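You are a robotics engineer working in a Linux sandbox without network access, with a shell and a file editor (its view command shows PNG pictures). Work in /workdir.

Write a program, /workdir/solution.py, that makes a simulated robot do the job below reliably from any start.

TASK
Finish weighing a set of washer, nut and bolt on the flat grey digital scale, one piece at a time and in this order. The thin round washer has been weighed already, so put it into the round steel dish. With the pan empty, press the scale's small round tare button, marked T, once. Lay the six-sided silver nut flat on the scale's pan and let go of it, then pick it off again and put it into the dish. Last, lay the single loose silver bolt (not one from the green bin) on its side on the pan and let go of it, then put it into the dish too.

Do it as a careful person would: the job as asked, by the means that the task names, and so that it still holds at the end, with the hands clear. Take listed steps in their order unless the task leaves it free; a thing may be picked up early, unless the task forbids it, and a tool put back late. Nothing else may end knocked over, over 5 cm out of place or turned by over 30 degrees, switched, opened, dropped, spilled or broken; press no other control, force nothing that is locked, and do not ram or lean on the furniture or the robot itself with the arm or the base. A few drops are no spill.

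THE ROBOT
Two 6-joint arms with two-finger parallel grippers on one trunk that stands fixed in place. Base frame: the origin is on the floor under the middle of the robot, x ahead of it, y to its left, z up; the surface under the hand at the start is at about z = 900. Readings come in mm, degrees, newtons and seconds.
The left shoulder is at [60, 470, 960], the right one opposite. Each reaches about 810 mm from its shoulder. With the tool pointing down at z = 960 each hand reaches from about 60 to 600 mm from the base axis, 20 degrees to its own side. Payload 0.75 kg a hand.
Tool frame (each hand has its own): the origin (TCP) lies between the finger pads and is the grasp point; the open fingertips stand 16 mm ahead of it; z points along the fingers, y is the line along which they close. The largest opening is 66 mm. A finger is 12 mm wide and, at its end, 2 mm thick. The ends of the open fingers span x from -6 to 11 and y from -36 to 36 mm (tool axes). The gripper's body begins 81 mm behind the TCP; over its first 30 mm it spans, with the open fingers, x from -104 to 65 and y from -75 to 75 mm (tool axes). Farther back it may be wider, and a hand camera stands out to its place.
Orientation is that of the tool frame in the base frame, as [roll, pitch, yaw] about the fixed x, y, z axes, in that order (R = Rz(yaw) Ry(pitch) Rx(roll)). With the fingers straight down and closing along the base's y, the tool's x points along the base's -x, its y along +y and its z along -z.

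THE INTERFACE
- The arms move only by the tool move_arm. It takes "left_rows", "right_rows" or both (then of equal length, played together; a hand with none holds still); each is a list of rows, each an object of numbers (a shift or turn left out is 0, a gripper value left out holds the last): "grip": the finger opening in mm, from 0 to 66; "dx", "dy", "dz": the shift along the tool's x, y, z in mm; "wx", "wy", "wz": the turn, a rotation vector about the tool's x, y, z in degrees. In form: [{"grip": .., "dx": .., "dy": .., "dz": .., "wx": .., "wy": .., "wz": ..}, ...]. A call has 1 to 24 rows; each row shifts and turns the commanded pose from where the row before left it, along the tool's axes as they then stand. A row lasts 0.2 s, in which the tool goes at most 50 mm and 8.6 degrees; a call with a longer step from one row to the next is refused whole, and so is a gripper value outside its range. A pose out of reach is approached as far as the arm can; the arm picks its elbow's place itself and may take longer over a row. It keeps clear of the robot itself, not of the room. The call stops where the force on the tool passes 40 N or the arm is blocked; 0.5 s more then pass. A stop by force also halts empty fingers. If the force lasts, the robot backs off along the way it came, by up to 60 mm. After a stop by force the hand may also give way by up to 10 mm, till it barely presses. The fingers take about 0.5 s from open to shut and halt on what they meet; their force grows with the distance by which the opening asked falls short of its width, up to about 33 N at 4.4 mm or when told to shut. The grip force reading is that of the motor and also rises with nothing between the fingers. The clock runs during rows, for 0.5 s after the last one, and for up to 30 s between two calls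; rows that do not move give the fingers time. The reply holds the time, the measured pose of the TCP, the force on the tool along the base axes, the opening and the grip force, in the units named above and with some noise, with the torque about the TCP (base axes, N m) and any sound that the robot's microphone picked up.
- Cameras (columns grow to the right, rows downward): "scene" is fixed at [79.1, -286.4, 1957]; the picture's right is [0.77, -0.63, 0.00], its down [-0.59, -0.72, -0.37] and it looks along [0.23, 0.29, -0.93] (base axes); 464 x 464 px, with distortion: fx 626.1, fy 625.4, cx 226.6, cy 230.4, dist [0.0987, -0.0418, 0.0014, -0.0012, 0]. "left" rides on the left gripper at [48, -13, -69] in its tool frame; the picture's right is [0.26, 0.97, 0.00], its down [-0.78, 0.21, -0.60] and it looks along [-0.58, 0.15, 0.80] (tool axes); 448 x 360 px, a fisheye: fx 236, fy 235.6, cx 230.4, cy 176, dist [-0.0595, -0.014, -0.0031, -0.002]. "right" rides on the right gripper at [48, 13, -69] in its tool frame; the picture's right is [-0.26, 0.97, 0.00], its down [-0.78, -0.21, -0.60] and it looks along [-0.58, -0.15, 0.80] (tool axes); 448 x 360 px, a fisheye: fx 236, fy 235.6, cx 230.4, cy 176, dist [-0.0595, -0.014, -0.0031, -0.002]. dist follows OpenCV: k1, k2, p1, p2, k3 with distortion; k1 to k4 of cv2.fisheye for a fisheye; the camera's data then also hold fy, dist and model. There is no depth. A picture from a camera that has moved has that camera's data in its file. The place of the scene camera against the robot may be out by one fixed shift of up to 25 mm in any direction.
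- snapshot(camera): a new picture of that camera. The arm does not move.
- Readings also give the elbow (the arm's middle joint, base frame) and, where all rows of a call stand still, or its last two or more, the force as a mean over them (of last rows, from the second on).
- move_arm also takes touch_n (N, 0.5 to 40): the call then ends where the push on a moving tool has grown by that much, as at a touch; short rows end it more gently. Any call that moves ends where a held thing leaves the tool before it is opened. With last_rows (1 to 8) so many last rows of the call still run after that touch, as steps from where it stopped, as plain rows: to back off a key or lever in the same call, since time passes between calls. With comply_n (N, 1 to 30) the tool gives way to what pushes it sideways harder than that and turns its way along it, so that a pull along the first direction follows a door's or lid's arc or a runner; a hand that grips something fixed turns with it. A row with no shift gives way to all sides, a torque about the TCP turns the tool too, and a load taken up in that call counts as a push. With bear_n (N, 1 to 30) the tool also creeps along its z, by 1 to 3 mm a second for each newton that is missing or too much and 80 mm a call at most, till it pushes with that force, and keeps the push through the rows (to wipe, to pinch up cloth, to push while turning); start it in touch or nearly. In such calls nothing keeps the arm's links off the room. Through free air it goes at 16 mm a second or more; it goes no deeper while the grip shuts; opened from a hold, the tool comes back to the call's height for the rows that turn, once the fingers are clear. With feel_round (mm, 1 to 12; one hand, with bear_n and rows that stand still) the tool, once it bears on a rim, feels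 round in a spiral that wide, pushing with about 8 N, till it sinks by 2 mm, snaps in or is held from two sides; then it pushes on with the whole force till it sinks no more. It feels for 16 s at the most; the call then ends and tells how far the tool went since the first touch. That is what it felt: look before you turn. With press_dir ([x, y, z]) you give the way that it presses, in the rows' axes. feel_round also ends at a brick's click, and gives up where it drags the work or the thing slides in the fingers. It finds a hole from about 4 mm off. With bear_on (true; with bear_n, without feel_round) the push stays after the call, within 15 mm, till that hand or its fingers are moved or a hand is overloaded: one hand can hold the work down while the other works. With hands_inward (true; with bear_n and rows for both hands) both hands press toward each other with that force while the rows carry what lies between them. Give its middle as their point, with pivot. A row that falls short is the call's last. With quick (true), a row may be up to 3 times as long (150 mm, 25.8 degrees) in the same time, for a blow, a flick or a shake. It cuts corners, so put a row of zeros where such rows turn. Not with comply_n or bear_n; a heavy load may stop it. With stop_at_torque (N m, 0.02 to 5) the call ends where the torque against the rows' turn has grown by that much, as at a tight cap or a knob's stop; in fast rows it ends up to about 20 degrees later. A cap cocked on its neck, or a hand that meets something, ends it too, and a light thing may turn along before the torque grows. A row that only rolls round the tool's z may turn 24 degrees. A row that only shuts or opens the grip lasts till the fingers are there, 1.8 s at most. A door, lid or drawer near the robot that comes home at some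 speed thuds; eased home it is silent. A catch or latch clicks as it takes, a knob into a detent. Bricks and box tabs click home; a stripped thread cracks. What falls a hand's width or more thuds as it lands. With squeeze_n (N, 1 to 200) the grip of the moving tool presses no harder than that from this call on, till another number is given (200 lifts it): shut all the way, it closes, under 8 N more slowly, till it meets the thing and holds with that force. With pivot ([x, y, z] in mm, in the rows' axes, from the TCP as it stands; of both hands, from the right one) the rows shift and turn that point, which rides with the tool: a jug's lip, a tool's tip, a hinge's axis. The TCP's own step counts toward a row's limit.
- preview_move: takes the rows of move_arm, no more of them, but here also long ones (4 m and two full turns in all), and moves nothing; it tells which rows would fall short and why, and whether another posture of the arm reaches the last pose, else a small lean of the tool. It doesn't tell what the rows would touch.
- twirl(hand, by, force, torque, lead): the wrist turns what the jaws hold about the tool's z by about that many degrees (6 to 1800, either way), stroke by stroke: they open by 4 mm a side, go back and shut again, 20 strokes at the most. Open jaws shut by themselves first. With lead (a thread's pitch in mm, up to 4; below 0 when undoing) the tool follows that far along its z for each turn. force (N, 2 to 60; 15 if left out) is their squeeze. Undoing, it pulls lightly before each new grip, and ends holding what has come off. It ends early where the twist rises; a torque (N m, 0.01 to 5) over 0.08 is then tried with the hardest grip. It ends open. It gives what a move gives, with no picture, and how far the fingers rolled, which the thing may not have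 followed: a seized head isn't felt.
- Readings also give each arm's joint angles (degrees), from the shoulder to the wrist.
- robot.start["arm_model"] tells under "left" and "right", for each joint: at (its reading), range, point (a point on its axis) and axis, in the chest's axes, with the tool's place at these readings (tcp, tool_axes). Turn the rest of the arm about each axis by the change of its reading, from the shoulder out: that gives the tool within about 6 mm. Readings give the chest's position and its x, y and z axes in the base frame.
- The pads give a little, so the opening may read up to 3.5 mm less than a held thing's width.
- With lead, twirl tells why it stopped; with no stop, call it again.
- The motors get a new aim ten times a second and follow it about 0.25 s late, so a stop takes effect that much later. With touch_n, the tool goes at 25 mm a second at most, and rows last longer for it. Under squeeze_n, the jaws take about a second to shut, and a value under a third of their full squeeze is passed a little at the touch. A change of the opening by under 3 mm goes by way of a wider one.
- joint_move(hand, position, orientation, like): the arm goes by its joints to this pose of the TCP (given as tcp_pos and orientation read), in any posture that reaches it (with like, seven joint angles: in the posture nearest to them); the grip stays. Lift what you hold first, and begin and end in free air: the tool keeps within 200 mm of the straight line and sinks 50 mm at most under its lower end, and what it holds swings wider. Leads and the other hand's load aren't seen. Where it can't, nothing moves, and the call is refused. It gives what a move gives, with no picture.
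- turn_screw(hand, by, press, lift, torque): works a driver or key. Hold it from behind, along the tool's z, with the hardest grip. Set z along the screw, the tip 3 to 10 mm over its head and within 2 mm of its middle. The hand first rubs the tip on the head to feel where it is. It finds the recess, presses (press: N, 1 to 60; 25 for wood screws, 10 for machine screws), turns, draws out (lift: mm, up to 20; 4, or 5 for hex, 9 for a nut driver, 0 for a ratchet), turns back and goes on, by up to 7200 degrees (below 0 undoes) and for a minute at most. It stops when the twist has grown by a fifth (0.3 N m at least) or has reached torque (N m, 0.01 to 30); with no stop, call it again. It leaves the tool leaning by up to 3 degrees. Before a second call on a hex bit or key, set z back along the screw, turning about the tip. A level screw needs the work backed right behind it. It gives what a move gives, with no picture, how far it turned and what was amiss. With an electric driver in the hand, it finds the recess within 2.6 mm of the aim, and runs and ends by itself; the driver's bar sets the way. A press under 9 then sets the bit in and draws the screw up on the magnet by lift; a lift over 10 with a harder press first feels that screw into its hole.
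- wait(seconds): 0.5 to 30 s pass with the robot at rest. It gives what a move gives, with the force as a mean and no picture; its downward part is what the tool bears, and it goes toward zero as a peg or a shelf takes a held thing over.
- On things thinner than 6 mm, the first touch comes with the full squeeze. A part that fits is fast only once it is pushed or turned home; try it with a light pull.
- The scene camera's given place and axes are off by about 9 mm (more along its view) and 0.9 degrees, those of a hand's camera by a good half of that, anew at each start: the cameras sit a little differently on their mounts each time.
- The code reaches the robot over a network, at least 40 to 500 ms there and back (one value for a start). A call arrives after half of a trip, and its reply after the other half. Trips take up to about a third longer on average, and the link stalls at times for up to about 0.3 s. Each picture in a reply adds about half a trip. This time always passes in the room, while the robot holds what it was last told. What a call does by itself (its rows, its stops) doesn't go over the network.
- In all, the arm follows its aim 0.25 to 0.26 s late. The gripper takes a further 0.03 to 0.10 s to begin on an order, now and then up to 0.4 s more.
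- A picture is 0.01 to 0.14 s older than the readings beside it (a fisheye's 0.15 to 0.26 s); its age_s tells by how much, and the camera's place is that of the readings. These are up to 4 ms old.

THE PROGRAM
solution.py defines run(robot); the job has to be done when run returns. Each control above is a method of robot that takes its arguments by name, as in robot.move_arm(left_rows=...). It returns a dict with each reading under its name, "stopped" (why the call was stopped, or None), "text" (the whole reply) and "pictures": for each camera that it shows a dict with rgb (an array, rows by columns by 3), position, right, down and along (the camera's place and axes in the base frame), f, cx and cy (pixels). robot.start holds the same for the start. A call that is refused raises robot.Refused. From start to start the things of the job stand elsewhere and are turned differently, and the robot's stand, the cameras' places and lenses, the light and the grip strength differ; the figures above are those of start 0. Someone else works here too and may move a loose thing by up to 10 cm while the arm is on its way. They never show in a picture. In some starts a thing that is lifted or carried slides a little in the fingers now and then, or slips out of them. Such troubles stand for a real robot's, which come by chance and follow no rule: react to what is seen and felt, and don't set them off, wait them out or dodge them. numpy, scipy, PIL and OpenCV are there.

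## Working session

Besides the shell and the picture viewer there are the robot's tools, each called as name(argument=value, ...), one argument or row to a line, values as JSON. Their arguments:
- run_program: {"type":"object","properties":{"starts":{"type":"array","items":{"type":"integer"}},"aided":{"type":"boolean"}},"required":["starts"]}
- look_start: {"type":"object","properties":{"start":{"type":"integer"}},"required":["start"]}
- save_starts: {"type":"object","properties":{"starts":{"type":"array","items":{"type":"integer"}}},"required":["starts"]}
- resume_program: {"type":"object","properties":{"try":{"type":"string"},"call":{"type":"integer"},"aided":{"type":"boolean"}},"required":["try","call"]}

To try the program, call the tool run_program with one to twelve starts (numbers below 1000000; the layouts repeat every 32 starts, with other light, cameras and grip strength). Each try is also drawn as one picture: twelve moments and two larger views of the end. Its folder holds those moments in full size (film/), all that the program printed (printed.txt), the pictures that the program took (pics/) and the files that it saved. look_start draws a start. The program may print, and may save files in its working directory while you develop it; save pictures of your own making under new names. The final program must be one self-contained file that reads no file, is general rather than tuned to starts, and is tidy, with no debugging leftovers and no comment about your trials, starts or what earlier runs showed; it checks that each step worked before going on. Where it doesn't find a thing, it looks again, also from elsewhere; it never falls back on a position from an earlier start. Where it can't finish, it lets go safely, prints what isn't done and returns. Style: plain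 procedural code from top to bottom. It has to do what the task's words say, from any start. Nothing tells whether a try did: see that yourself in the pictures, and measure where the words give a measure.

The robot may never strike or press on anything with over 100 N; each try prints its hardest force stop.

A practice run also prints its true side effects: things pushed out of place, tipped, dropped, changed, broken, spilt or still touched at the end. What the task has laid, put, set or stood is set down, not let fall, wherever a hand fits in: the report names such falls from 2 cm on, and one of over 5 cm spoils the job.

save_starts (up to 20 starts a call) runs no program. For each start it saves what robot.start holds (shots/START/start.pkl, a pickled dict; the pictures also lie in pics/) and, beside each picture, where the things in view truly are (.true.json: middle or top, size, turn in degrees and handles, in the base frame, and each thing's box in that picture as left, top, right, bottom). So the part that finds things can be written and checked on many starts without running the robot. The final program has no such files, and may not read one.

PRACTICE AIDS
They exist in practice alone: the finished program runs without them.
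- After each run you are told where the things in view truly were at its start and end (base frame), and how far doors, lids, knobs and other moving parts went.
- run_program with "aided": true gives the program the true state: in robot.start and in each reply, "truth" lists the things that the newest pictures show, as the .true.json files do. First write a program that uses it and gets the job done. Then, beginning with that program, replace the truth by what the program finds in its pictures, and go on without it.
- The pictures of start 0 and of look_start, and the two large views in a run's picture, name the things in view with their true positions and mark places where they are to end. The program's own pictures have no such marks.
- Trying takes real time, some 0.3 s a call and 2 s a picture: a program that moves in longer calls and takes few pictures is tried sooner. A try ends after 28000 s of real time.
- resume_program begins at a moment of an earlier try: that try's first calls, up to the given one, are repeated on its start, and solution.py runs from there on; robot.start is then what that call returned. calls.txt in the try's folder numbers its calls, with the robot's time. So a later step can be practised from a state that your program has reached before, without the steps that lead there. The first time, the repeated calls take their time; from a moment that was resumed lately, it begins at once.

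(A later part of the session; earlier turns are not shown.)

View /workdir/tmp/a.png

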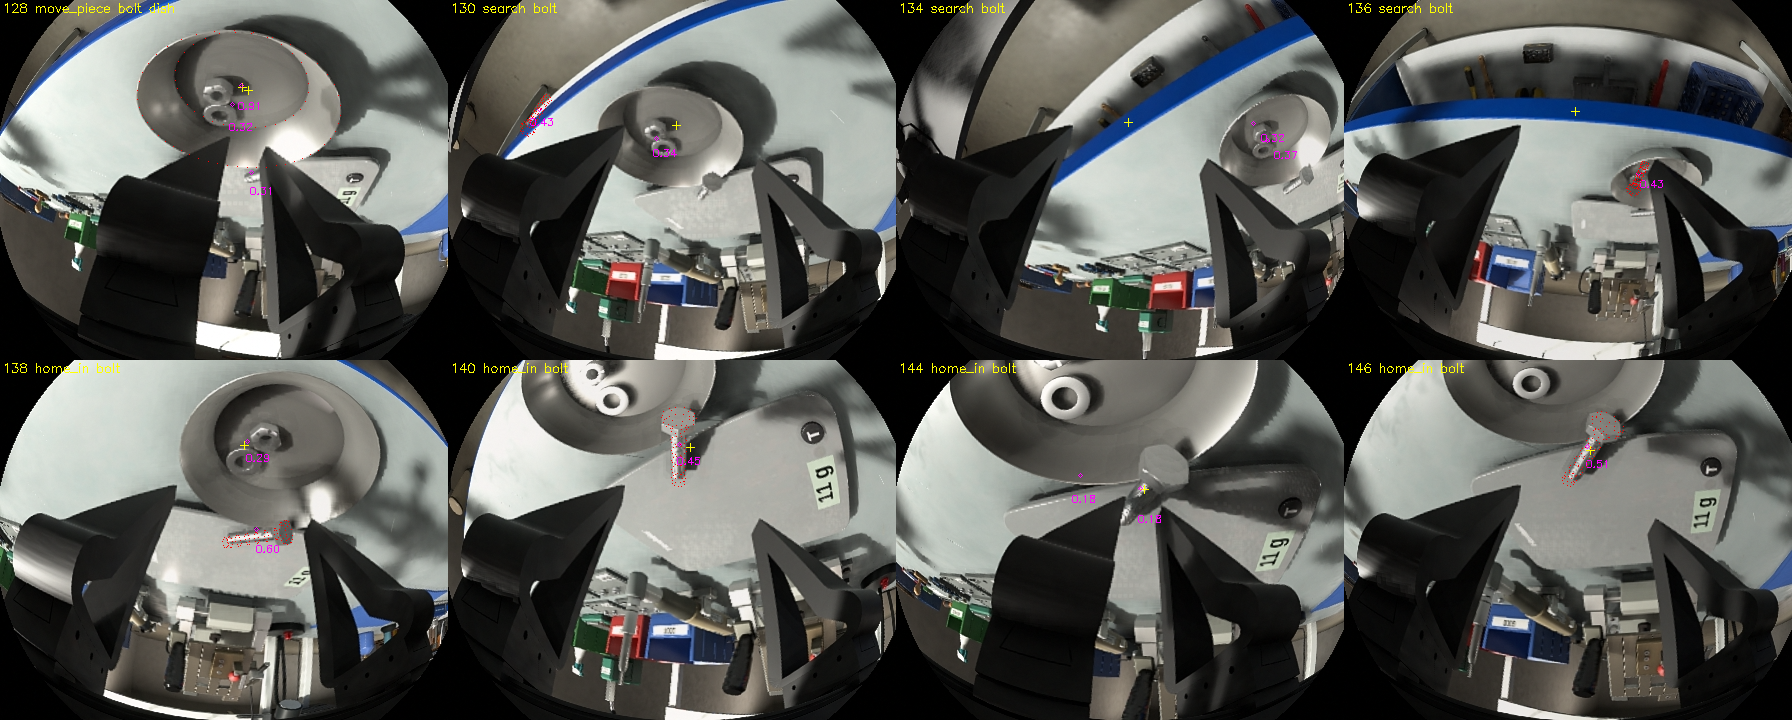

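```bash
cd /workdir; ls; ls src dev; wc -l src/*.py; cat src/00_head.py src/10_kin.py src/20_cam.py
```

```text
__pycache__
dev
pics
runs
shots
solution.py
src
start0
tmp
dev:
build.sh
cam.py
data.py
efit.py
efit2.py
exp1.py
exp2.py
ffit.py
fr.py
k2.py
kin.py
lib0.py
load.py
mk.py
mv.py
sc.py
sfit.py
stub.py
sub.py
t1.py
t10.py
t11.py
t12.py
t13.py
t14.py
t15.py
t16.py
t17.py
t18.py
t19.py
t2.py
t20.py
t21.py
t22.py
t3.py
t30.py
t31.py
t32.py
t33.py
t4.py
t40.py
t41.py
t42.py
t43.py
t44.py
t45.py
t46.py
t47.py
t48.py
t5.py
t50.py
t51.py
t6.py
t7.py
t8.py
t9.py
view.py
wrap.py

src:
00_head.py
10_kin.py
20_cam.py
30_see.py
35_clutter.py
40_plan.py
50_act.py
60_job.py
   70 src/00_head.py
  275 src/10_kin.py
  334 src/20_cam.py
  222 src/30_see.py
   54 src/35_clutter.py
  160 src/40_plan.py
  139 src/50_act.py
  215 src/60_job.py
 1469 total
"""Finish weighing a washer, a nut and a bolt on a digital scale.

The scene camera maps the bench. Each hand camera is calibrated against its own
fingertips, and each arm against the outline of the scale. Every piece is then
homed in on with the hand camera, and every step is checked before the next.

Units are mm, degrees and newtons. The world frame is the base frame as the
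scene camera shows it. A stance of a hand is [x, y, z, heading, lean]: the place
of the fingertips, and the way and the angle by which the fingers lean outward.
"""
import cv2
import numpy as np
from scipy.ndimage import correlate1d, map_coordinates, maximum_filter1d
from scipy.optimize import least_squares
from scipy.signal import fftconvolve
from scipy.spatial.transform import Rotation

UP = np.array([0.0, 0.0, 1.0])
HANDS = ("left", "right")
BENCH_Z = 900.0
WORK_MIDDLE = np.array([450.0, 0.0])

# Shapes. The scale's own y axis points from its pan to its display.
SCALE_Z = BENCH_Z + 18.0
SCALE_HALF = np.array([85.0, 110.0])
DISPLAY_AT, DISPLAY_HALF = np.array([0.0, 85.8, 0.0]), np.array([30.5, 12.5])
BUTTON_AT, BUTTON_RADIUS = np.array([-55.0, 86.0, 3.0]), 8.6
PAN_AT, PAN_HALF = np.array([0.0, -18.0, 0.0]), np.array([73.0, 70.0])
RIM_RADIUS, RIM_Z = 58.8, BENCH_Z + 29.5
FLOOR_RADIUS, FLOOR_Z = 43.2, BENCH_Z + 4.0
CARRY_Z, CRUISE_Z = RIM_Z + 12.0, BENCH_Z + 75.0
HIGH, LOW = 55.0, 14.0
LEANS = np.arange(5.0, 46.0, 5.0)
GENTLE = 10

# Per piece: the turn after which a grasp repeats, the lean and the change of lean that it bears,
# a wide and a tight opening to straddle it, the squeeze, the openings that show it is held,
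# its height, and its footprint as discs [along its axis, radius].
PIECES = {
    "washer": dict(period=0, lean=22, tilt=12, straddle=(40, 31), squeeze=24, held=(18.5, 25.5), height=3.0,
                   discs=[[0, 12]]),
    "nut": dict(period=60, lean=32, tilt=5, straddle=(34, 23), squeeze=30, held=(12.5, 20.0), height=8.0,
                discs=[[0, 9]]),
    "bolt": dict(period=180, lean=36, tilt=6, straddle=(28, 17), squeeze=30, held=(6.0, 11.5), height=17.0,
                 discs=[[24, 10], [12, 5], [0, 5], [-12, 5], [-24, 5]]),
}

# Joints: give in degrees per N m, sag in degrees per metre of overhang, and friction
# in N m when turning forward and back. The shoulder's grows with each mm of reach.
GIVE = np.array([0.36, 0.36, 0.21, 0.5, 0.65, 0.0])
SAG = np.array([0.0, 3.2, 7.6, 0.0, 0.0, 0.0])
FRICTION = np.array([[-0.35, -0.66, -1.3, -0.1, -0.35, 0.0], [0.35, 1.05, 1.8, 0.1, 0.35, 0.0]])
FRICTION_PER_REACH = np.array([-0.0024, 0.0048])
JOINT_ERROR = np.array([1.5, 1.0, 1.2, 3.0, 2.5, 3.5, 25.0, 25.0, 12.0])
WRIST_TO_TOOL = np.array([[0.0, 0.0, 1.0], [0.0, 1.0, 0.0], [-1.0, 0.0, 0.0]])

# The gripper as balls [x, y, z, radius] in tool axes; a finger's y is from its pad.
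FINGER_BALLS = np.array([[3, 0, 11, 4], [3, 1, 0, 8], [3, 3, -14, 12], [4, 7, -32, 18], [4, 14, -55, 24]], float)
BODY_BALLS = np.array([[0, -52, -102, 32], [0, 0, -102, 34], [0, 52, -102, 32], [50, 0, -78, 22],
                       [-45, 0, -112, 24], [-84, 0, -112, 32], [-100, 0, -135, 34],
                       [0, 0, -150, 42], [0, 0, -200, 48]], float)


class Trouble(Exception):
    """A step that could not be done."""


class Slip(Trouble):
    """A held piece has left the fingers."""


# ---------------------------------------------------------------- geometry

def turn(axis, degrees):
    """Rotation matrices about the x, y or z axis."""
    a = np.radians(np.asarray(degrees, float))
    i, j = (axis + 1) % 3, (axis + 2) % 3
    R = np.zeros(a.shape + (3, 3))
    R[..., axis, axis] = 1
    R[..., i, i] = R[..., j, j] = np.cos(a)
    R[..., j, i], R[..., i, j] = np.sin(a), -np.sin(a)
    return R


def spin(degrees):
    """Rotation matrix of a rotation vector."""
    return Rotation.from_rotvec(degrees, degrees=True).as_matrix()


def wrap(degrees, period=360.0):
    return (degrees + period / 2) % period - period / 2


def way(degrees):
    """Level unit vectors with these headings."""
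    return turn(2, degrees)[..., 0]


def apart(a, b):
    """Level distance."""
    return np.linalg.norm((np.asarray(a)[..., :2] - np.asarray(b)[..., :2]), axis=-1)


def grid(*axes):
    return np.stack(np.meshgrid(*axes, indexing="ij"), -1).reshape(-1, len(axes)).astype(float)


def on_scale(scale, points):
    """World places of points given in the scale's own axes."""
    return points @ turn(2, scale[2]).T + [scale[0], scale[1], SCALE_Z]


def beyond_scale(scale, points, middle=(0.0, 0.0), half=SCALE_HALF):
    """Level distance outside the scale, or a rectangle on it; below 0 inside."""
    own = (points[..., :2] - scale[:2]) @ turn(2, scale[2])[:2, :2]
    over = np.abs(own - middle[:2]) - half
    return np.linalg.norm(np.maximum(over, 0), axis=-1) + np.minimum(over.max(-1), 0)


def ground(cell, points):
    """Height of what a thing at these places lies on."""
    z = np.where(beyond_scale(cell["scale"], points) < 0, SCALE_Z, BENCH_Z)
    return np.where(apart(points, cell["dish"]) < RIM_RADIUS - 6, FLOOR_Z, z)


# ---------------------------------------------------------------- kinematics

def forward(arm, q):
    """Tool pose for joint angles: waist, shoulder, elbow and the three of the wrist."""
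    upper = turn(2, q[..., 0]) @ turn(1, q[..., 1])
    fore = upper @ turn(1, q[..., 2])
    R = fore @ turn(0, q[..., 3]) @ turn(1, q[..., 4]) @ turn(0, q[..., 5]) @ WRIST_TO_TOOL
    a, b, c = arm["links"]
    return arm["shoulder"] + a * upper[..., 0] + b * fore[..., 0] + c * R[..., 2], R


def inverse(arm, p, R):
    """Joint angles for a tool pose; out of reach, the elbow comes out straight."""
    a, b, c = arm["links"]
    w = p - c * R[..., 2] - arm["shoulder"]
    d = np.linalg.norm(w, axis=-1)
    elbow = np.arccos(np.clip((d * d - a * a - b * b) / (2 * a * b), -1, 1))
    rise = np.arcsin(w[..., 2] / d) + np.arctan2(b * np.sin(elbow), a + b * np.cos(elbow))
    q0, q1, q2 = np.degrees([np.arctan2(w[..., 1], w[..., 0]), -rise, elbow])
    W = np.swapaxes(turn(2, q0) @ turn(1, q1 + q2), -1, -2) @ R @ WRIST_TO_TOOL.T
    wrist = np.degrees([np.arctan2(W[..., 1, 0], -W[..., 2, 0]), np.arccos(np.clip(W[..., 0, 0], -1, 1)),
                        np.arctan2(W[..., 0, 1], W[..., 0, 2])])
    return np.stack([q0, q1, q2, *wrist], -1)


def true_pose(arm, q, error=None):
    """Where the tool really is when the motors read q."""
    error = arm["error"] if error is None else error
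    p, R = forward(arm, q + error[:6])
    return p + error[6:], R


def tip_offset(stance):
    """From the TCP to the point under the middle of what the pads grip, level with the lowest fingertip corner."""
    heading, lean = stance[..., 3], stance[..., 4]
    R = turn(2, heading) @ turn(1, 180 - lean)
    ahead = 4.8 * np.clip(1 - lean / 38, 0.1, 1) - 2.5
    return R @ [8.1, 0.0, 16.0] + way(heading) * ahead[..., None], R


def stance_pose(stance):
    offset, R = tip_offset(stance)
    return stance[..., :3] - offset, R


def stance_joints(arm, stance):
    p, R = stance_pose(stance)
    return inverse(arm, p - arm["error"][6:], R) - arm["error"][:6]


def eased(arm, stances, bend):
    """The stances, drawn toward the shoulder as far as it takes to keep the elbow bent by that much."""
    a, b, c = arm["links"]
    p, R = stance_pose(stances)
    wrist = p - arm["error"][6:] - c * R[..., 2] - arm["shoulder"]
    farthest = np.sqrt(a * a + b * b + 2 * a * b * np.cos(np.radians(bend)) - wrist[..., 2:] ** 2)
    drawn = np.array(stances, float)
    drawn[..., :2] -= wrist[..., :2] * np.maximum(1 - farthest / apart(wrist, 0 * UP)[..., None], 0)
    return drawn


def stance_now(arm):
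    p, R = true_pose(arm, arm["q"])
    heading = np.degrees(np.arctan2(-R[0, 1], R[1, 1]))
    stance = np.r_[p, heading, np.degrees(np.arctan2(R[:, 2] @ way(heading), -R[2, 2]))]
    stance[:3] += tip_offset(stance)[0]
    return stance


def under_hand(cell, arm):
    """The pose [x, y, z, yaw] of a piece that lies straight under the grasp."""
    here = stance_now(arm)
    return np.r_[here[:2], ground(cell, here), here[3]]


def outward(arm, points):
    """Heading from the shoulder to these places."""
    d = points[..., :2] - arm["shoulder"][:2]
    return np.degrees(np.arctan2(d[..., 1], d[..., 0]))


def joint_levers(arm, q):
    """Each joint's axis, and the wrist's and the fingertips' motion per radian in metres."""
    upper = turn(2, q[0]) @ turn(1, q[1])
    fore = upper @ turn(1, q[2])
    R = forward(arm, q)[1]
    a, b, c = arm["links"]
    elbow = a * upper[:, 0]
    wrist = elbow + b * fore[:, 0]
    axes = np.array([UP, upper[:, 1], upper[:, 1], fore[:, 0], (fore @ turn(0, q[3]))[:, 1], R[:, 2]])
    pivots = np.array([0 * UP, 0 * UP, elbow, wrist, wrist, wrist])
    return axes, np.cross(axes, wrist - pivots) / 1000, np.cross(axes, wrist + (c + 16) * R[:, 2] - pivots) / 1000


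def read(arm, reply):
    """Take over an arm's readings. The force reading tells how hard each motor pulls."""
    hand = arm["hand"]
    R = Rotation.from_euler("xyz", reply[hand + "_orientation"], degrees=True).as_matrix()
    arm["q"] = inverse(arm, np.array(reply[hand + "_tcp_pos"], float), R)
    arm["opening"], arm["elbow"] = reply[hand + "_opening"], reply[hand + "_elbow"]
    axes, at_wrist, _ = joint_levers(arm, arm["q"])
    force = reply.get(hand + "_mean force", reply[hand + "_ft_force"])
    arm["torque"] = np.r_[at_wrist[:3] @ force, axes[3:] @ reply[hand + "_moment"]]


def make_arm(start, hand):
    model = start["arm_model"][hand]
    points = np.array(list(model["point"]) + [model["tcp"]]) + start["chest position"]
    arm = dict(hand=hand, shoulder=points[1], links=np.linalg.norm(np.diff(points[[1, 3, 5, 7]], axis=0), axis=1),
               error=np.zeros(9), sightings=[], holds=None, parked=False)
    read(arm, start)
    p, R = forward(arm, arm["q"])
    place, axes = camera_pose(start["pictures"][hand])
    arm["mount"] = R.T @ (place - p), R.T @ axes
    return arm


# ---------------------------------------------------------------- motion

def holding(arm, name):
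    low, high = PIECES[name]["held"]
    return low < arm["opening"] < high


def play(cell, arm, rows, **options):
    """Play rows, ending with still ones that settle the arm and average the force."""
    rows = rows + [{"dx": 0.0}] * 2
    for first in range(0, len(rows), 24):
        reply = cell["robot"].move_arm(**{arm["hand"] + "_rows": rows[first:first + 24]}, **options)
        cell["clicks"] += "click" in str(reply.get("heard"))
        read(arm, cell["robot"].wait(seconds=1.0) if reply["stopped"] else reply)
        if arm["holds"] and not holding(arm, arm["holds"]):
            name, arm["holds"] = arm["holds"], None
            cell["pieces"][name] = under_hand(cell, arm)
            raise Slip("the %s slipped from the fingers" % name)
        if reply["stopped"]:
            raise Trouble("the %s hand was stopped (%s)" % (arm["hand"], reply["stopped"]))


def follow(cell, arm, stances, press=0.0, grip=None):
    """Go through the stances, a row each, pushing down by `press` at the last.

    The joints are soft and stick, so each is aimed beyond its goal by what its
    friction, the arm's weight and the push will take.
    """
    q, torque = arm["q"], arm["torque"]
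    aims = [q - GIVE * torque]
    for goal in stance_joints(arm, eased(arm, stances, 24.0)):
        friction = FRICTION.copy()
        friction[:, 1] += FRICTION_PER_REACH * apart(forward(arm, goal)[0], arm["shoulder"])
        moved = np.abs(goal - q) > 0.06
        torque = np.where(moved, np.where(goal > q, friction[0], friction[1]), np.clip(torque, *friction))
        q = np.where(moved, goal, q)
        aims.append(q - GIVE * torque)
    if press:
        torque[1] = friction[0, 1]
        push = joint_levers(arm, q)[2][:, 2] * press
        aims += [q - GIVE * (torque + share * push) for share in (0.0, 0.5, 1.0)]
    p, R = forward(arm, np.array([aim + SAG * joint_levers(arm, aim)[1][:, 2] for aim in aims]))
    rows = []
    for i in range(len(aims) - 1):
        twist = Rotation.from_matrix(R[i].T @ R[i + 1]).as_rotvec(degrees=True)
        count = int(max(np.linalg.norm(p[i + 1] - p[i]) / 49, np.linalg.norm(twist) / 8.4)) + 1
        for k in range(count):
            shift = (p[i + 1] - p[i]) @ R[i] @ spin(twist * k / count)
            rows.append(dict(zip(("dx", "dy", "dz", "wx", "wy", "wz"), (np.r_[shift, twist] / count).tolist())))
    if grip is not None:
        rows[0]["grip"] = float(grip)
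    arm["parked"] = False
    play(cell, arm, rows)


def between(arm, a, b, shares):
    """Stances on the line from a to b, turning the way that spares the wrist."""
    ends = np.array([a, b], float)
    ends[:, 3] = wrap(ends[:, 3] - outward(arm, ends))
    path = ends[0] + np.asarray(shares)[:, None] * (ends[1] - ends[0])
    path[:, 3] += outward(arm, path)
    return path


def line(arm, a, b, pace):
    """Rows' stances from a to b, `pace` mm a row at most, starting and ending gently."""
    samples = between(arm, a, b, np.linspace(0, 1, 9))
    swing = np.abs(wrap(np.diff(samples[:, 3:], axis=0))).sum(0)
    count = int(1.6 * max(np.linalg.norm(b[:3] - a[:3]) / pace, np.linalg.norm(swing) / 7.0)) + 1
    t = np.arange(1, count + 1) / count
    return between(arm, a, b, t - 0.6 * np.sin(2 * np.pi * t) / (2 * np.pi))


def glide(cell, arm, *stops, pace=30.0, **options):
    """Move along straight lines through the stops."""
    stops = [stance_now(arm), *stops]
    follow(cell, arm, np.vstack([line(arm, a, b, pace) for a, b in zip(stops, stops[1:])]), **options)
    if np.linalg.norm(stance_now(arm)[:3] - stops[-1][:3]) > 45:
        raise Trouble("the %s hand fell short of its goal" % arm["hand"])


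def settle(cell, arm, stance, within=1.5):
    """Correct the stance until the readings agree with it."""
    for _ in range(3):
        if np.linalg.norm(stance_now(arm)[:3] - stance[:3]) < within:
            break
        glide(cell, arm, stance, pace=8.0)


def raised(stance, by):
    return stance + by * np.eye(5)[2]


def lifted(stance):
    """The stance at the height at which pieces are carried."""
    return np.where(np.arange(5) == 2, CARRY_Z, stance)


def backed(stance, by):
< truncated lines 430-459 >
...oints):
    return pixels(view["lens"], (points - view["place"]) @ view["axes"])


def sample(image, uv, outside=0.0):
    return map_coordinates(image, [uv[..., 1], uv[..., 0]], order=1, cval=outside)


def blur(image, sigma):
    return cv2.GaussianBlur(image, (0, 0), sigma)


def slope(image):
    """The gradient as a complex number: along the columns + i along the rows."""
    return (cv2.Sobel(image, -1, 1, 0) + 1j * cv2.Sobel(image, -1, 0, 1)) / 8


def sharpness(view):
    """The strength of edges in a view, less that of soft shadows."""
    return np.maximum(np.abs(slope(view["light"])) - 0.9 * np.abs(slope(blur(view["light"], 2.5))), 0)


def brush(radius):
    return cv2.getStructuringElement(cv2.MORPH_ELLIPSE, (2 * int(radius) + 1,) * 2)


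def make_view(picture, place, axes):
    """A picture with its camera. `tint` tells the greenish bench from grey things, also in shadow."""
    rgb = blur(picture["rgb"].astype(np.float32), 0.6) + 4
    grey = rgb.mean(2)
    seen = np.ones(grey.shape, np.float32)
    lens = {key: picture[key] for key in ("f", "fy", "cx", "cy", "dist", "model")}
    if lens["model"] == "fisheye":
        rows, columns = np.indices(grey.shape)
        seen[np.hypot(columns - lens["cx"], rows - lens["cy"]) > 0.93 * lens["f"]] = 0
    return dict(lens=lens, place=place, axes=axes, seen=seen, light=np.log(grey + 16),
                tint=np.log(rgb[..., 1] / rgb[..., 0]),
                has_tint=((grey > 40) & (rgb[..., 1] < 256)).astype(np.float32))


def hand_camera(arm, q, error=None):
    p, R = true_pose(arm, q, error)
    return dict(place=p + R @ arm["mount"][0], axes=R @ arm["mount"][1])


def hand_view(cell, arm):
    """A new picture of the hand camera, with the fingers masked out."""
    picture = cell["robot"].snapshot(camera=arm["hand"])["pictures"][arm["hand"]]
    view = make_view(picture, **hand_camera(arm, arm["q"]))
    mask_fingers(arm, view)
    return view


def scene_view(cell):
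    """A new picture of the scene camera, with the arms masked out."""
    picture = cell["robot"].snapshot(camera="scene")["pictures"]["scene"]
    view = make_view(picture, *cell["overhead"])
    for arm in cell["arms"]:
        p, R = true_pose(arm, arm["q"])
        chain = np.array([arm["shoulder"], arm["elbow"], p - arm["links"][2] * R[:, 2], p + R @ [-70, 0, -110], p])
        width = 90 * view["lens"]["f"] / np.linalg.norm(chain[2] - view["place"])
        cv2.polylines(view["seen"], [np.round(project(view, chain)).astype(np.int32)], False, 0.0, int(width))
    return view


def mask_fingers(arm, view):
    corners = np.array([[9, -0.8, 17], [-2.4, -0.8, 17], [9, 2.6, 17], [13.5, 12, -4], [-10, 1, -4], [13.5, 0, -4],
                        [26, 34, -30], [26, 2, -30], [-20, 3, -30], [30, 50, -55], [30, 2, -55], [-30, 5, -58]])
    for side in (1, -1):
        points = (corners + [0, arm["opening"] / 2, 0]) * [1, side, 1]
        for part in (points[:6], points[3:9], points[6:]):
            uv = pixels(view["lens"], (part - arm["mount"][0]) @ arm["mount"][1])
            cv2.fillConvexPoly(view["seen"], cv2.convexHull(np.round(uv).astype(np.int32)), 0.0)


def trace_edges(uv, normal, reach, step_image, usable=None):
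    """Along each normal, find the strongest rise of the image within `reach` pixels."""
    steps = np.arange(-reach - 3, reach + 3.01, 0.5)
    along = np.c_[-normal[:, 1], normal[:, 0]]
    spots = (uv[:, None, None] + steps[:, None, None] * normal[:, None, None]
             + np.array([-1.2, 0.0, 1.2])[:, None] * along[:, None, None])
    kernel = np.arange(-6, 7) * np.exp(-np.arange(-6, 7) ** 2 / 10.0)
    rise = correlate1d(sample(step_image, spots).mean(2), kernel / kernel[7:].sum(), axis=1)
    rise[:, :6] = rise[:, -6:] = -9
    if usable is not None:
        rise[maximum_filter1d((sample(usable, spots) < 0.99).any(2), 9, axis=1)] = -9
    best = np.clip(np.argmax(rise - 0.2 * (steps / reach) ** 2, 1), 1, len(steps) - 2)
    before, peak, after = (rise[np.arange(len(uv)), best + k] for k in (-1, 0, 1))
    offset = steps[best] + 0.5 * np.clip(0.5 * (before - after) / (before - 2 * peak + after - 1e-9), -1, 1)
    return uv + normal * offset[:, None], np.where(np.minimum(before, after) > -5, peak, 0)


def edge_normals(view, points, tangents):
    """Pixels of edge points, and the unit normals to the right of their tangents."""
    uv = project(view, points)
    along = project(view, points + 0.3 * tangents) - uv
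    along /= np.linalg.norm(along, axis=1)[:, None] + 1e-9
    return uv, np.c_[-along[:, 1], along[:, 0]]


def finger_outline(opening):
    """Points and tangents of the two fingertips' silhouettes, in tool axes."""
    edges = [([12.15, 10.42, -4], [8.09, 1.97, 16], np.linspace(0, 0.88, 10)),
             ([8.09, 0.12, 16], [-1.48, -0.07, 15.7], np.linspace(0.25, 0.75, 6)),
             ([-1.48, -0.07, 15.7], [-8.68, 1.93, -4], np.linspace(0.15, 1, 10))]
    points = np.vstack([a + np.outer(t, np.subtract(b, a)) for a, b, t in edges]) + [0, opening / 2, 0]
    tangents = np.vstack([np.tile(np.subtract(b, a) / 20, (len(t), 1)) for a, b, t in edges])
    return np.vstack([points, points * [1, -1, 1]]), np.vstack([tangents, tangents * [-1, 1, -1]])


def calibrate_mount(arm, views):
    """Find where the camera sits on the hand from the open fingertips, dark on a light ground."""
    light = np.max([view["light"] for view in views], axis=0)
    points, tangents = finger_outline(66.0)
    mount = dict(lens=views[0]["lens"], place=arm["mount"][0], axes=arm["mount"][1])
    shifts = grid(np.arange(-18, 18.1, 0.75), np.arange(-18, 18.1, 0.75), np.arange(-21, 21.1, 1.5))
    normal = edge_normals(mount, points, tangents)[1]
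    uv = project(mount, points - shifts[:, None])
    contrast = np.clip(sample(light, uv + 2 * normal) - sample(light, uv - 2 * normal), -0.2, 0.6).mean(1)
    guess = np.r_[shifts[contrast.argmax()], 0, 0, 0]

    def moved(x):
        return dict(mount, place=mount["place"] + x[:3], axes=spin(x[3:]) @ mount["axes"])

    grey = np.exp(light) / 60
    for reach in (4, 2):
        uv, normal = edge_normals(moved(guess), points, tangents)
        found, strength = trace_edges(uv, normal, reach, grey)
        fit = least_squares(lambda x: np.r_[((project(moved(x), points) - found) * normal).sum(1) * (strength > 0.25),
                                            x / [40, 40, 40, 1, 1, 1]], guess, loss="soft_l1", f_scale=0.3)
        guess = fit.x
    if np.sum((strength > 0.25) & (np.abs(fit.fun[:-6]) < 0.7)) < 0.6 * len(points):
        return False
    arm["mount"] = moved(guess)["place"], moved(guess)["axes"]
    return True


# ---------------------------------------------------------------- matching on a level plane

def circle(radius, z=0.0, count=32):
    """Points and counter-clockwise tangents."""
    angles = np.arange(count) * 360.0 / count
    return radius * way(angles) + z * UP, way(angles + 90)


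def rectangle(half, corner, spacing):
    points, tangents = [], []
    for quarter in range(4):
        a, b = half if quarter % 2 == 0 else half[::-1]
        end = b - max(corner, 2.5)
        side = np.linspace(-end, end, int(2 * end / spacing) + 1)
        bend = np.linspace(0, 90, int(corner * 1.57 / spacing) + 2)[1:-1]
        places = np.vstack([np.c_[0 * side + a, side, 0 * side], [a - corner, b - corner, 0] + corner * way(bend)])
        points.append(places @ turn(2, 90 * quarter).T)
        tangents.append(way(np.r_[0 * side, bend] + 90 * (quarter + 1)))
    return np.vstack(points), np.vstack(tangents)


def level_map(view, middle, half, step):
    """A grid of places round `middle` (x down the rows, y along the columns) and their pixels."""
    counts = np.ceil(np.broadcast_to(half, 2) / step)
    x, y = np.meshgrid(*[np.arange(-n, n + 1) * step for n in counts], indexing="ij")
    places = np.stack([x, y, 0 * x], -1) + middle
    return places, project(view, places)


def correlate(field, offsets, values, step):
    """For every cell, the mean over the offsets (x, y in mm) of field * conjugate(value)."""
    cells = offsets[:, 1::-1] / step
    half = int(np.abs(cells).max()) + 2
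    kernel = np.zeros((2 * half + 1, 2 * half + 1), complex)
    low = np.floor(cells).astype(int)
    for corner in ((0, 0), (0, 1), (1, 0), (1, 1)):
        share = np.prod(1 - np.abs(low + corner - cells), axis=1)
        column, row = (half - low - corner).T
        np.add.at(kernel, (row, column), share * np.conj(values))
    return fftconvolve(field, kernel / len(offsets), mode="same").real


def peak(score):
    return np.unravel_index(np.argmax(score), score.shape)


# ---------------------------------------------------------------- the scale

def scale_outline(eye):
    """Edges of the scale as seen from `eye`, in its own axes, with the greener or lighter side to the right.

    The third result marks the button's edge, which shows in light rather than in tint.
    """
    body, display = rectangle(SCALE_HALF, 21.5, 5), rectangle(DISPLAY_HALF, 0, 3)
    button = circle(BUTTON_RADIUS, count=16)
    near_side = (np.cross(body[1], UP) * (eye - body[0])).sum(1) > 0
    body[0][:, 2] = np.where(near_side, -4.4, -1.4)
    points = np.vstack([body[0], display[0] + DISPLAY_AT, button[0] + BUTTON_AT * [1, 1, 0.25]])
    return points, np.vstack([body[1], -display[1], button[1]]), np.arange(len(points)) >= len(points) - 16


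def seek_scale(view, middle, half, yaws, step=4.0):
    """Best match of the scale's outline and display: its score and [x, y, yaw]."""
    places, uv = level_map(view, np.r_[middle[:2], SCALE_Z], np.add(half, 140), step)
    usable = (sample(view["seen"] * view["has_tint"], uv) > 0.99).astype(np.float32)
    tint = blur(sample(blur(view["tint"], 1.0), uv) * usable, 0.8) / (blur(usable, 0.8) + 1e-3)
    edge = slope(tint) * cv2.erode(usable, np.ones((3, 3)))
    field = edge / np.hypot(np.abs(edge), 0.012)
    points, tangents, button = scale_outline(np.zeros(3))
    best = -1.0, None
    for yaw in yaws:
        R = turn(2, yaw)
        normal = np.cross(tangents[~button], UP) @ R.T
        score = correlate(field, points[~button] @ R.T, normal[:, 1] + 1j * normal[:, 0], step)
        if score.max() > best[0]:
            best = score.max(), np.r_[places[peak(score)][:2], yaw]
    return best


def fit_scale(view, scale, slack, reaches):
    """Fit the scale's edges by moving the camera and the scale.

    slack: how far the camera may shift and turn, and the scale may shift and turn.
    Returns the corrected view, the scale, and the edges that agree.
    """
    slack = np.repeat(slack, [3, 3, 2, 1])

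    def moved(x):
        x = x * slack
        return dict(view, place=view["place"] + x[:3], axes=spin(x[3:6]) @ view["axes"]), scale + x[6:]

    def misfit(x):
        camera, stand = moved(x)
        return np.r_[((project(camera, on_scale(stand, points)) - found) * normal).sum(1) * clear, x]

    guess = np.zeros(9)
    for reach in reaches:
        camera, stand = moved(guess)
        R = turn(2, stand[2])
        points, tangents, button = scale_outline((camera["place"] - on_scale(stand, 0 * UP)) @ R)
        uv, normal = edge_normals(camera, on_scale(stand, points), tangents @ R.T)
        found, strength = trace_edges(uv, normal, reach, view["tint"] / 0.07, view["seen"] * view["has_tint"])
        found[button], strength[button] = trace_edges(uv[button], normal[button], reach, view["light"] / 0.7,
                                                      view["seen"])
        clear = (strength > 0.3) & (strength < 2.0)
        fit = least_squares(misfit, guess, loss="cauchy", f_scale=max(reach / 5, 0.5))
        guess = fit.x
    camera, stand = moved(guess)
    good = clear & (np.abs(fit.fun[:-9]) < 1.0)
    return camera, stand, dict(lens=view["lens"], points=on_scale(stand, points[good]), uv=found[good],
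                               normal=normal[good])


def learn_arm(arm, q, edges):
    """Add a sighting of the scale, and fit the joints' offsets and the arm's shift to all sightings."""
    arm["sightings"].append(dict(edges, q=q))

    def misfit(x):
        parts = []
        for age, s in enumerate(reversed(arm["sightings"])):
            view = dict(hand_camera(arm, s["q"], x * JOINT_ERROR), lens=s["lens"])
            parts.append(((project(view, s["points"]) - s["uv"]) * s["normal"]).sum(1) * (0.12 + 0.2 * 0.6 ** age))
        return np.concatenate(parts + [x])

    arm["error"] = least_squares(misfit, arm["error"] / JOINT_ERROR).x * JOINT_ERROR


def first_sighting(cell, view):
    """Edges of the scale in the view of an arm whose errors are still unknown."""
    scale, trials = cell["scale"], []
    for tilt in grid(np.arange(-7, 7.1, 3.5), np.arange(-7, 7.1, 3.5), [0]):
        tilted = dict(view, axes=spin(tilt) @ view["axes"])
        score, seen_at = seek_scale(tilted, scale, 70, scale[2] + np.arange(-12, 12.1, 3))
        R = turn(2, scale[2] - seen_at[2])
        place = R @ (view["place"] - on_scale(seen_at, 0 * UP)) + on_scale(scale, 0 * UP)
        trials.append((score, dict(view, place=place, axes=R @ tilted["axes"])))
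    trials.sort(key=lambda trial: -trial[0])
    fits = [fit_scale(trial, scale, [15, 4, 0, 0], (12, 8, 4, 2))[2] for _, trial in trials[:3]]
    return max(fits, key=lambda edges: len(edges["uv"]))


def calibrate_joints(cell, arm, shots):
    """Fit an arm's errors to its views of the scale, starting from each in turn. Tells whether three agree."""
    for first, q in shots:
        learn_arm(arm, q, first_sighting(cell, dict(first, **hand_camera(arm, q))))
        for slack, reaches in (([8, 2, 0, 0], (12, 8, 4, 2)), ([3, 1, 0, 0], (4, 2))):
            arm["sightings"] = arm["sightings"][-1:]
            for view, q in shots:
                edges = fit_scale(dict(view, **hand_camera(arm, q)), cell["scale"], slack, reaches)[2]
                if len(edges["uv"]) >= 80:
                    learn_arm(arm, q, edges)
        if len(arm["sightings"]) >= 4:
            return True
        arm["sightings"], arm["error"] = [], np.zeros(9)
    return False


def look(cell, arm):
    """A hand view. Where it shows the scale as expected, it also refines the arm's calibration;
    where it clearly shows the scale in another place, that place is taken over."""
    view = hand_view(cell, arm)
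    camera, _, edges = fit_scale(view, cell["scale"], [3, 1, 0, 0], (6, 3, 2))
    view["scale edges"] = len(edges["uv"]) * (np.linalg.norm(camera["place"] - view["place"]) < 6)
    if view["scale edges"] >= 70:
        learn_arm(arm, arm["q"], edges)
        view.update(hand_camera(arm, arm["q"]))
    elif beyond_scale(cell["scale"], stance_now(arm)) < 0:
        guess = seek_scale(view, cell["scale"], 20, cell["scale"][2] + np.arange(-45, 46, 3))[1]
        _, scale, edges = fit_scale(view, guess, [1, 0.3, 10, 5], (8, 4, 2))
        if len(edges["uv"]) >= max(60, 2 * view["scale edges"]):
            cell["scale"], view["scale edges"] = scale, len(edges["uv"])
    return view
```

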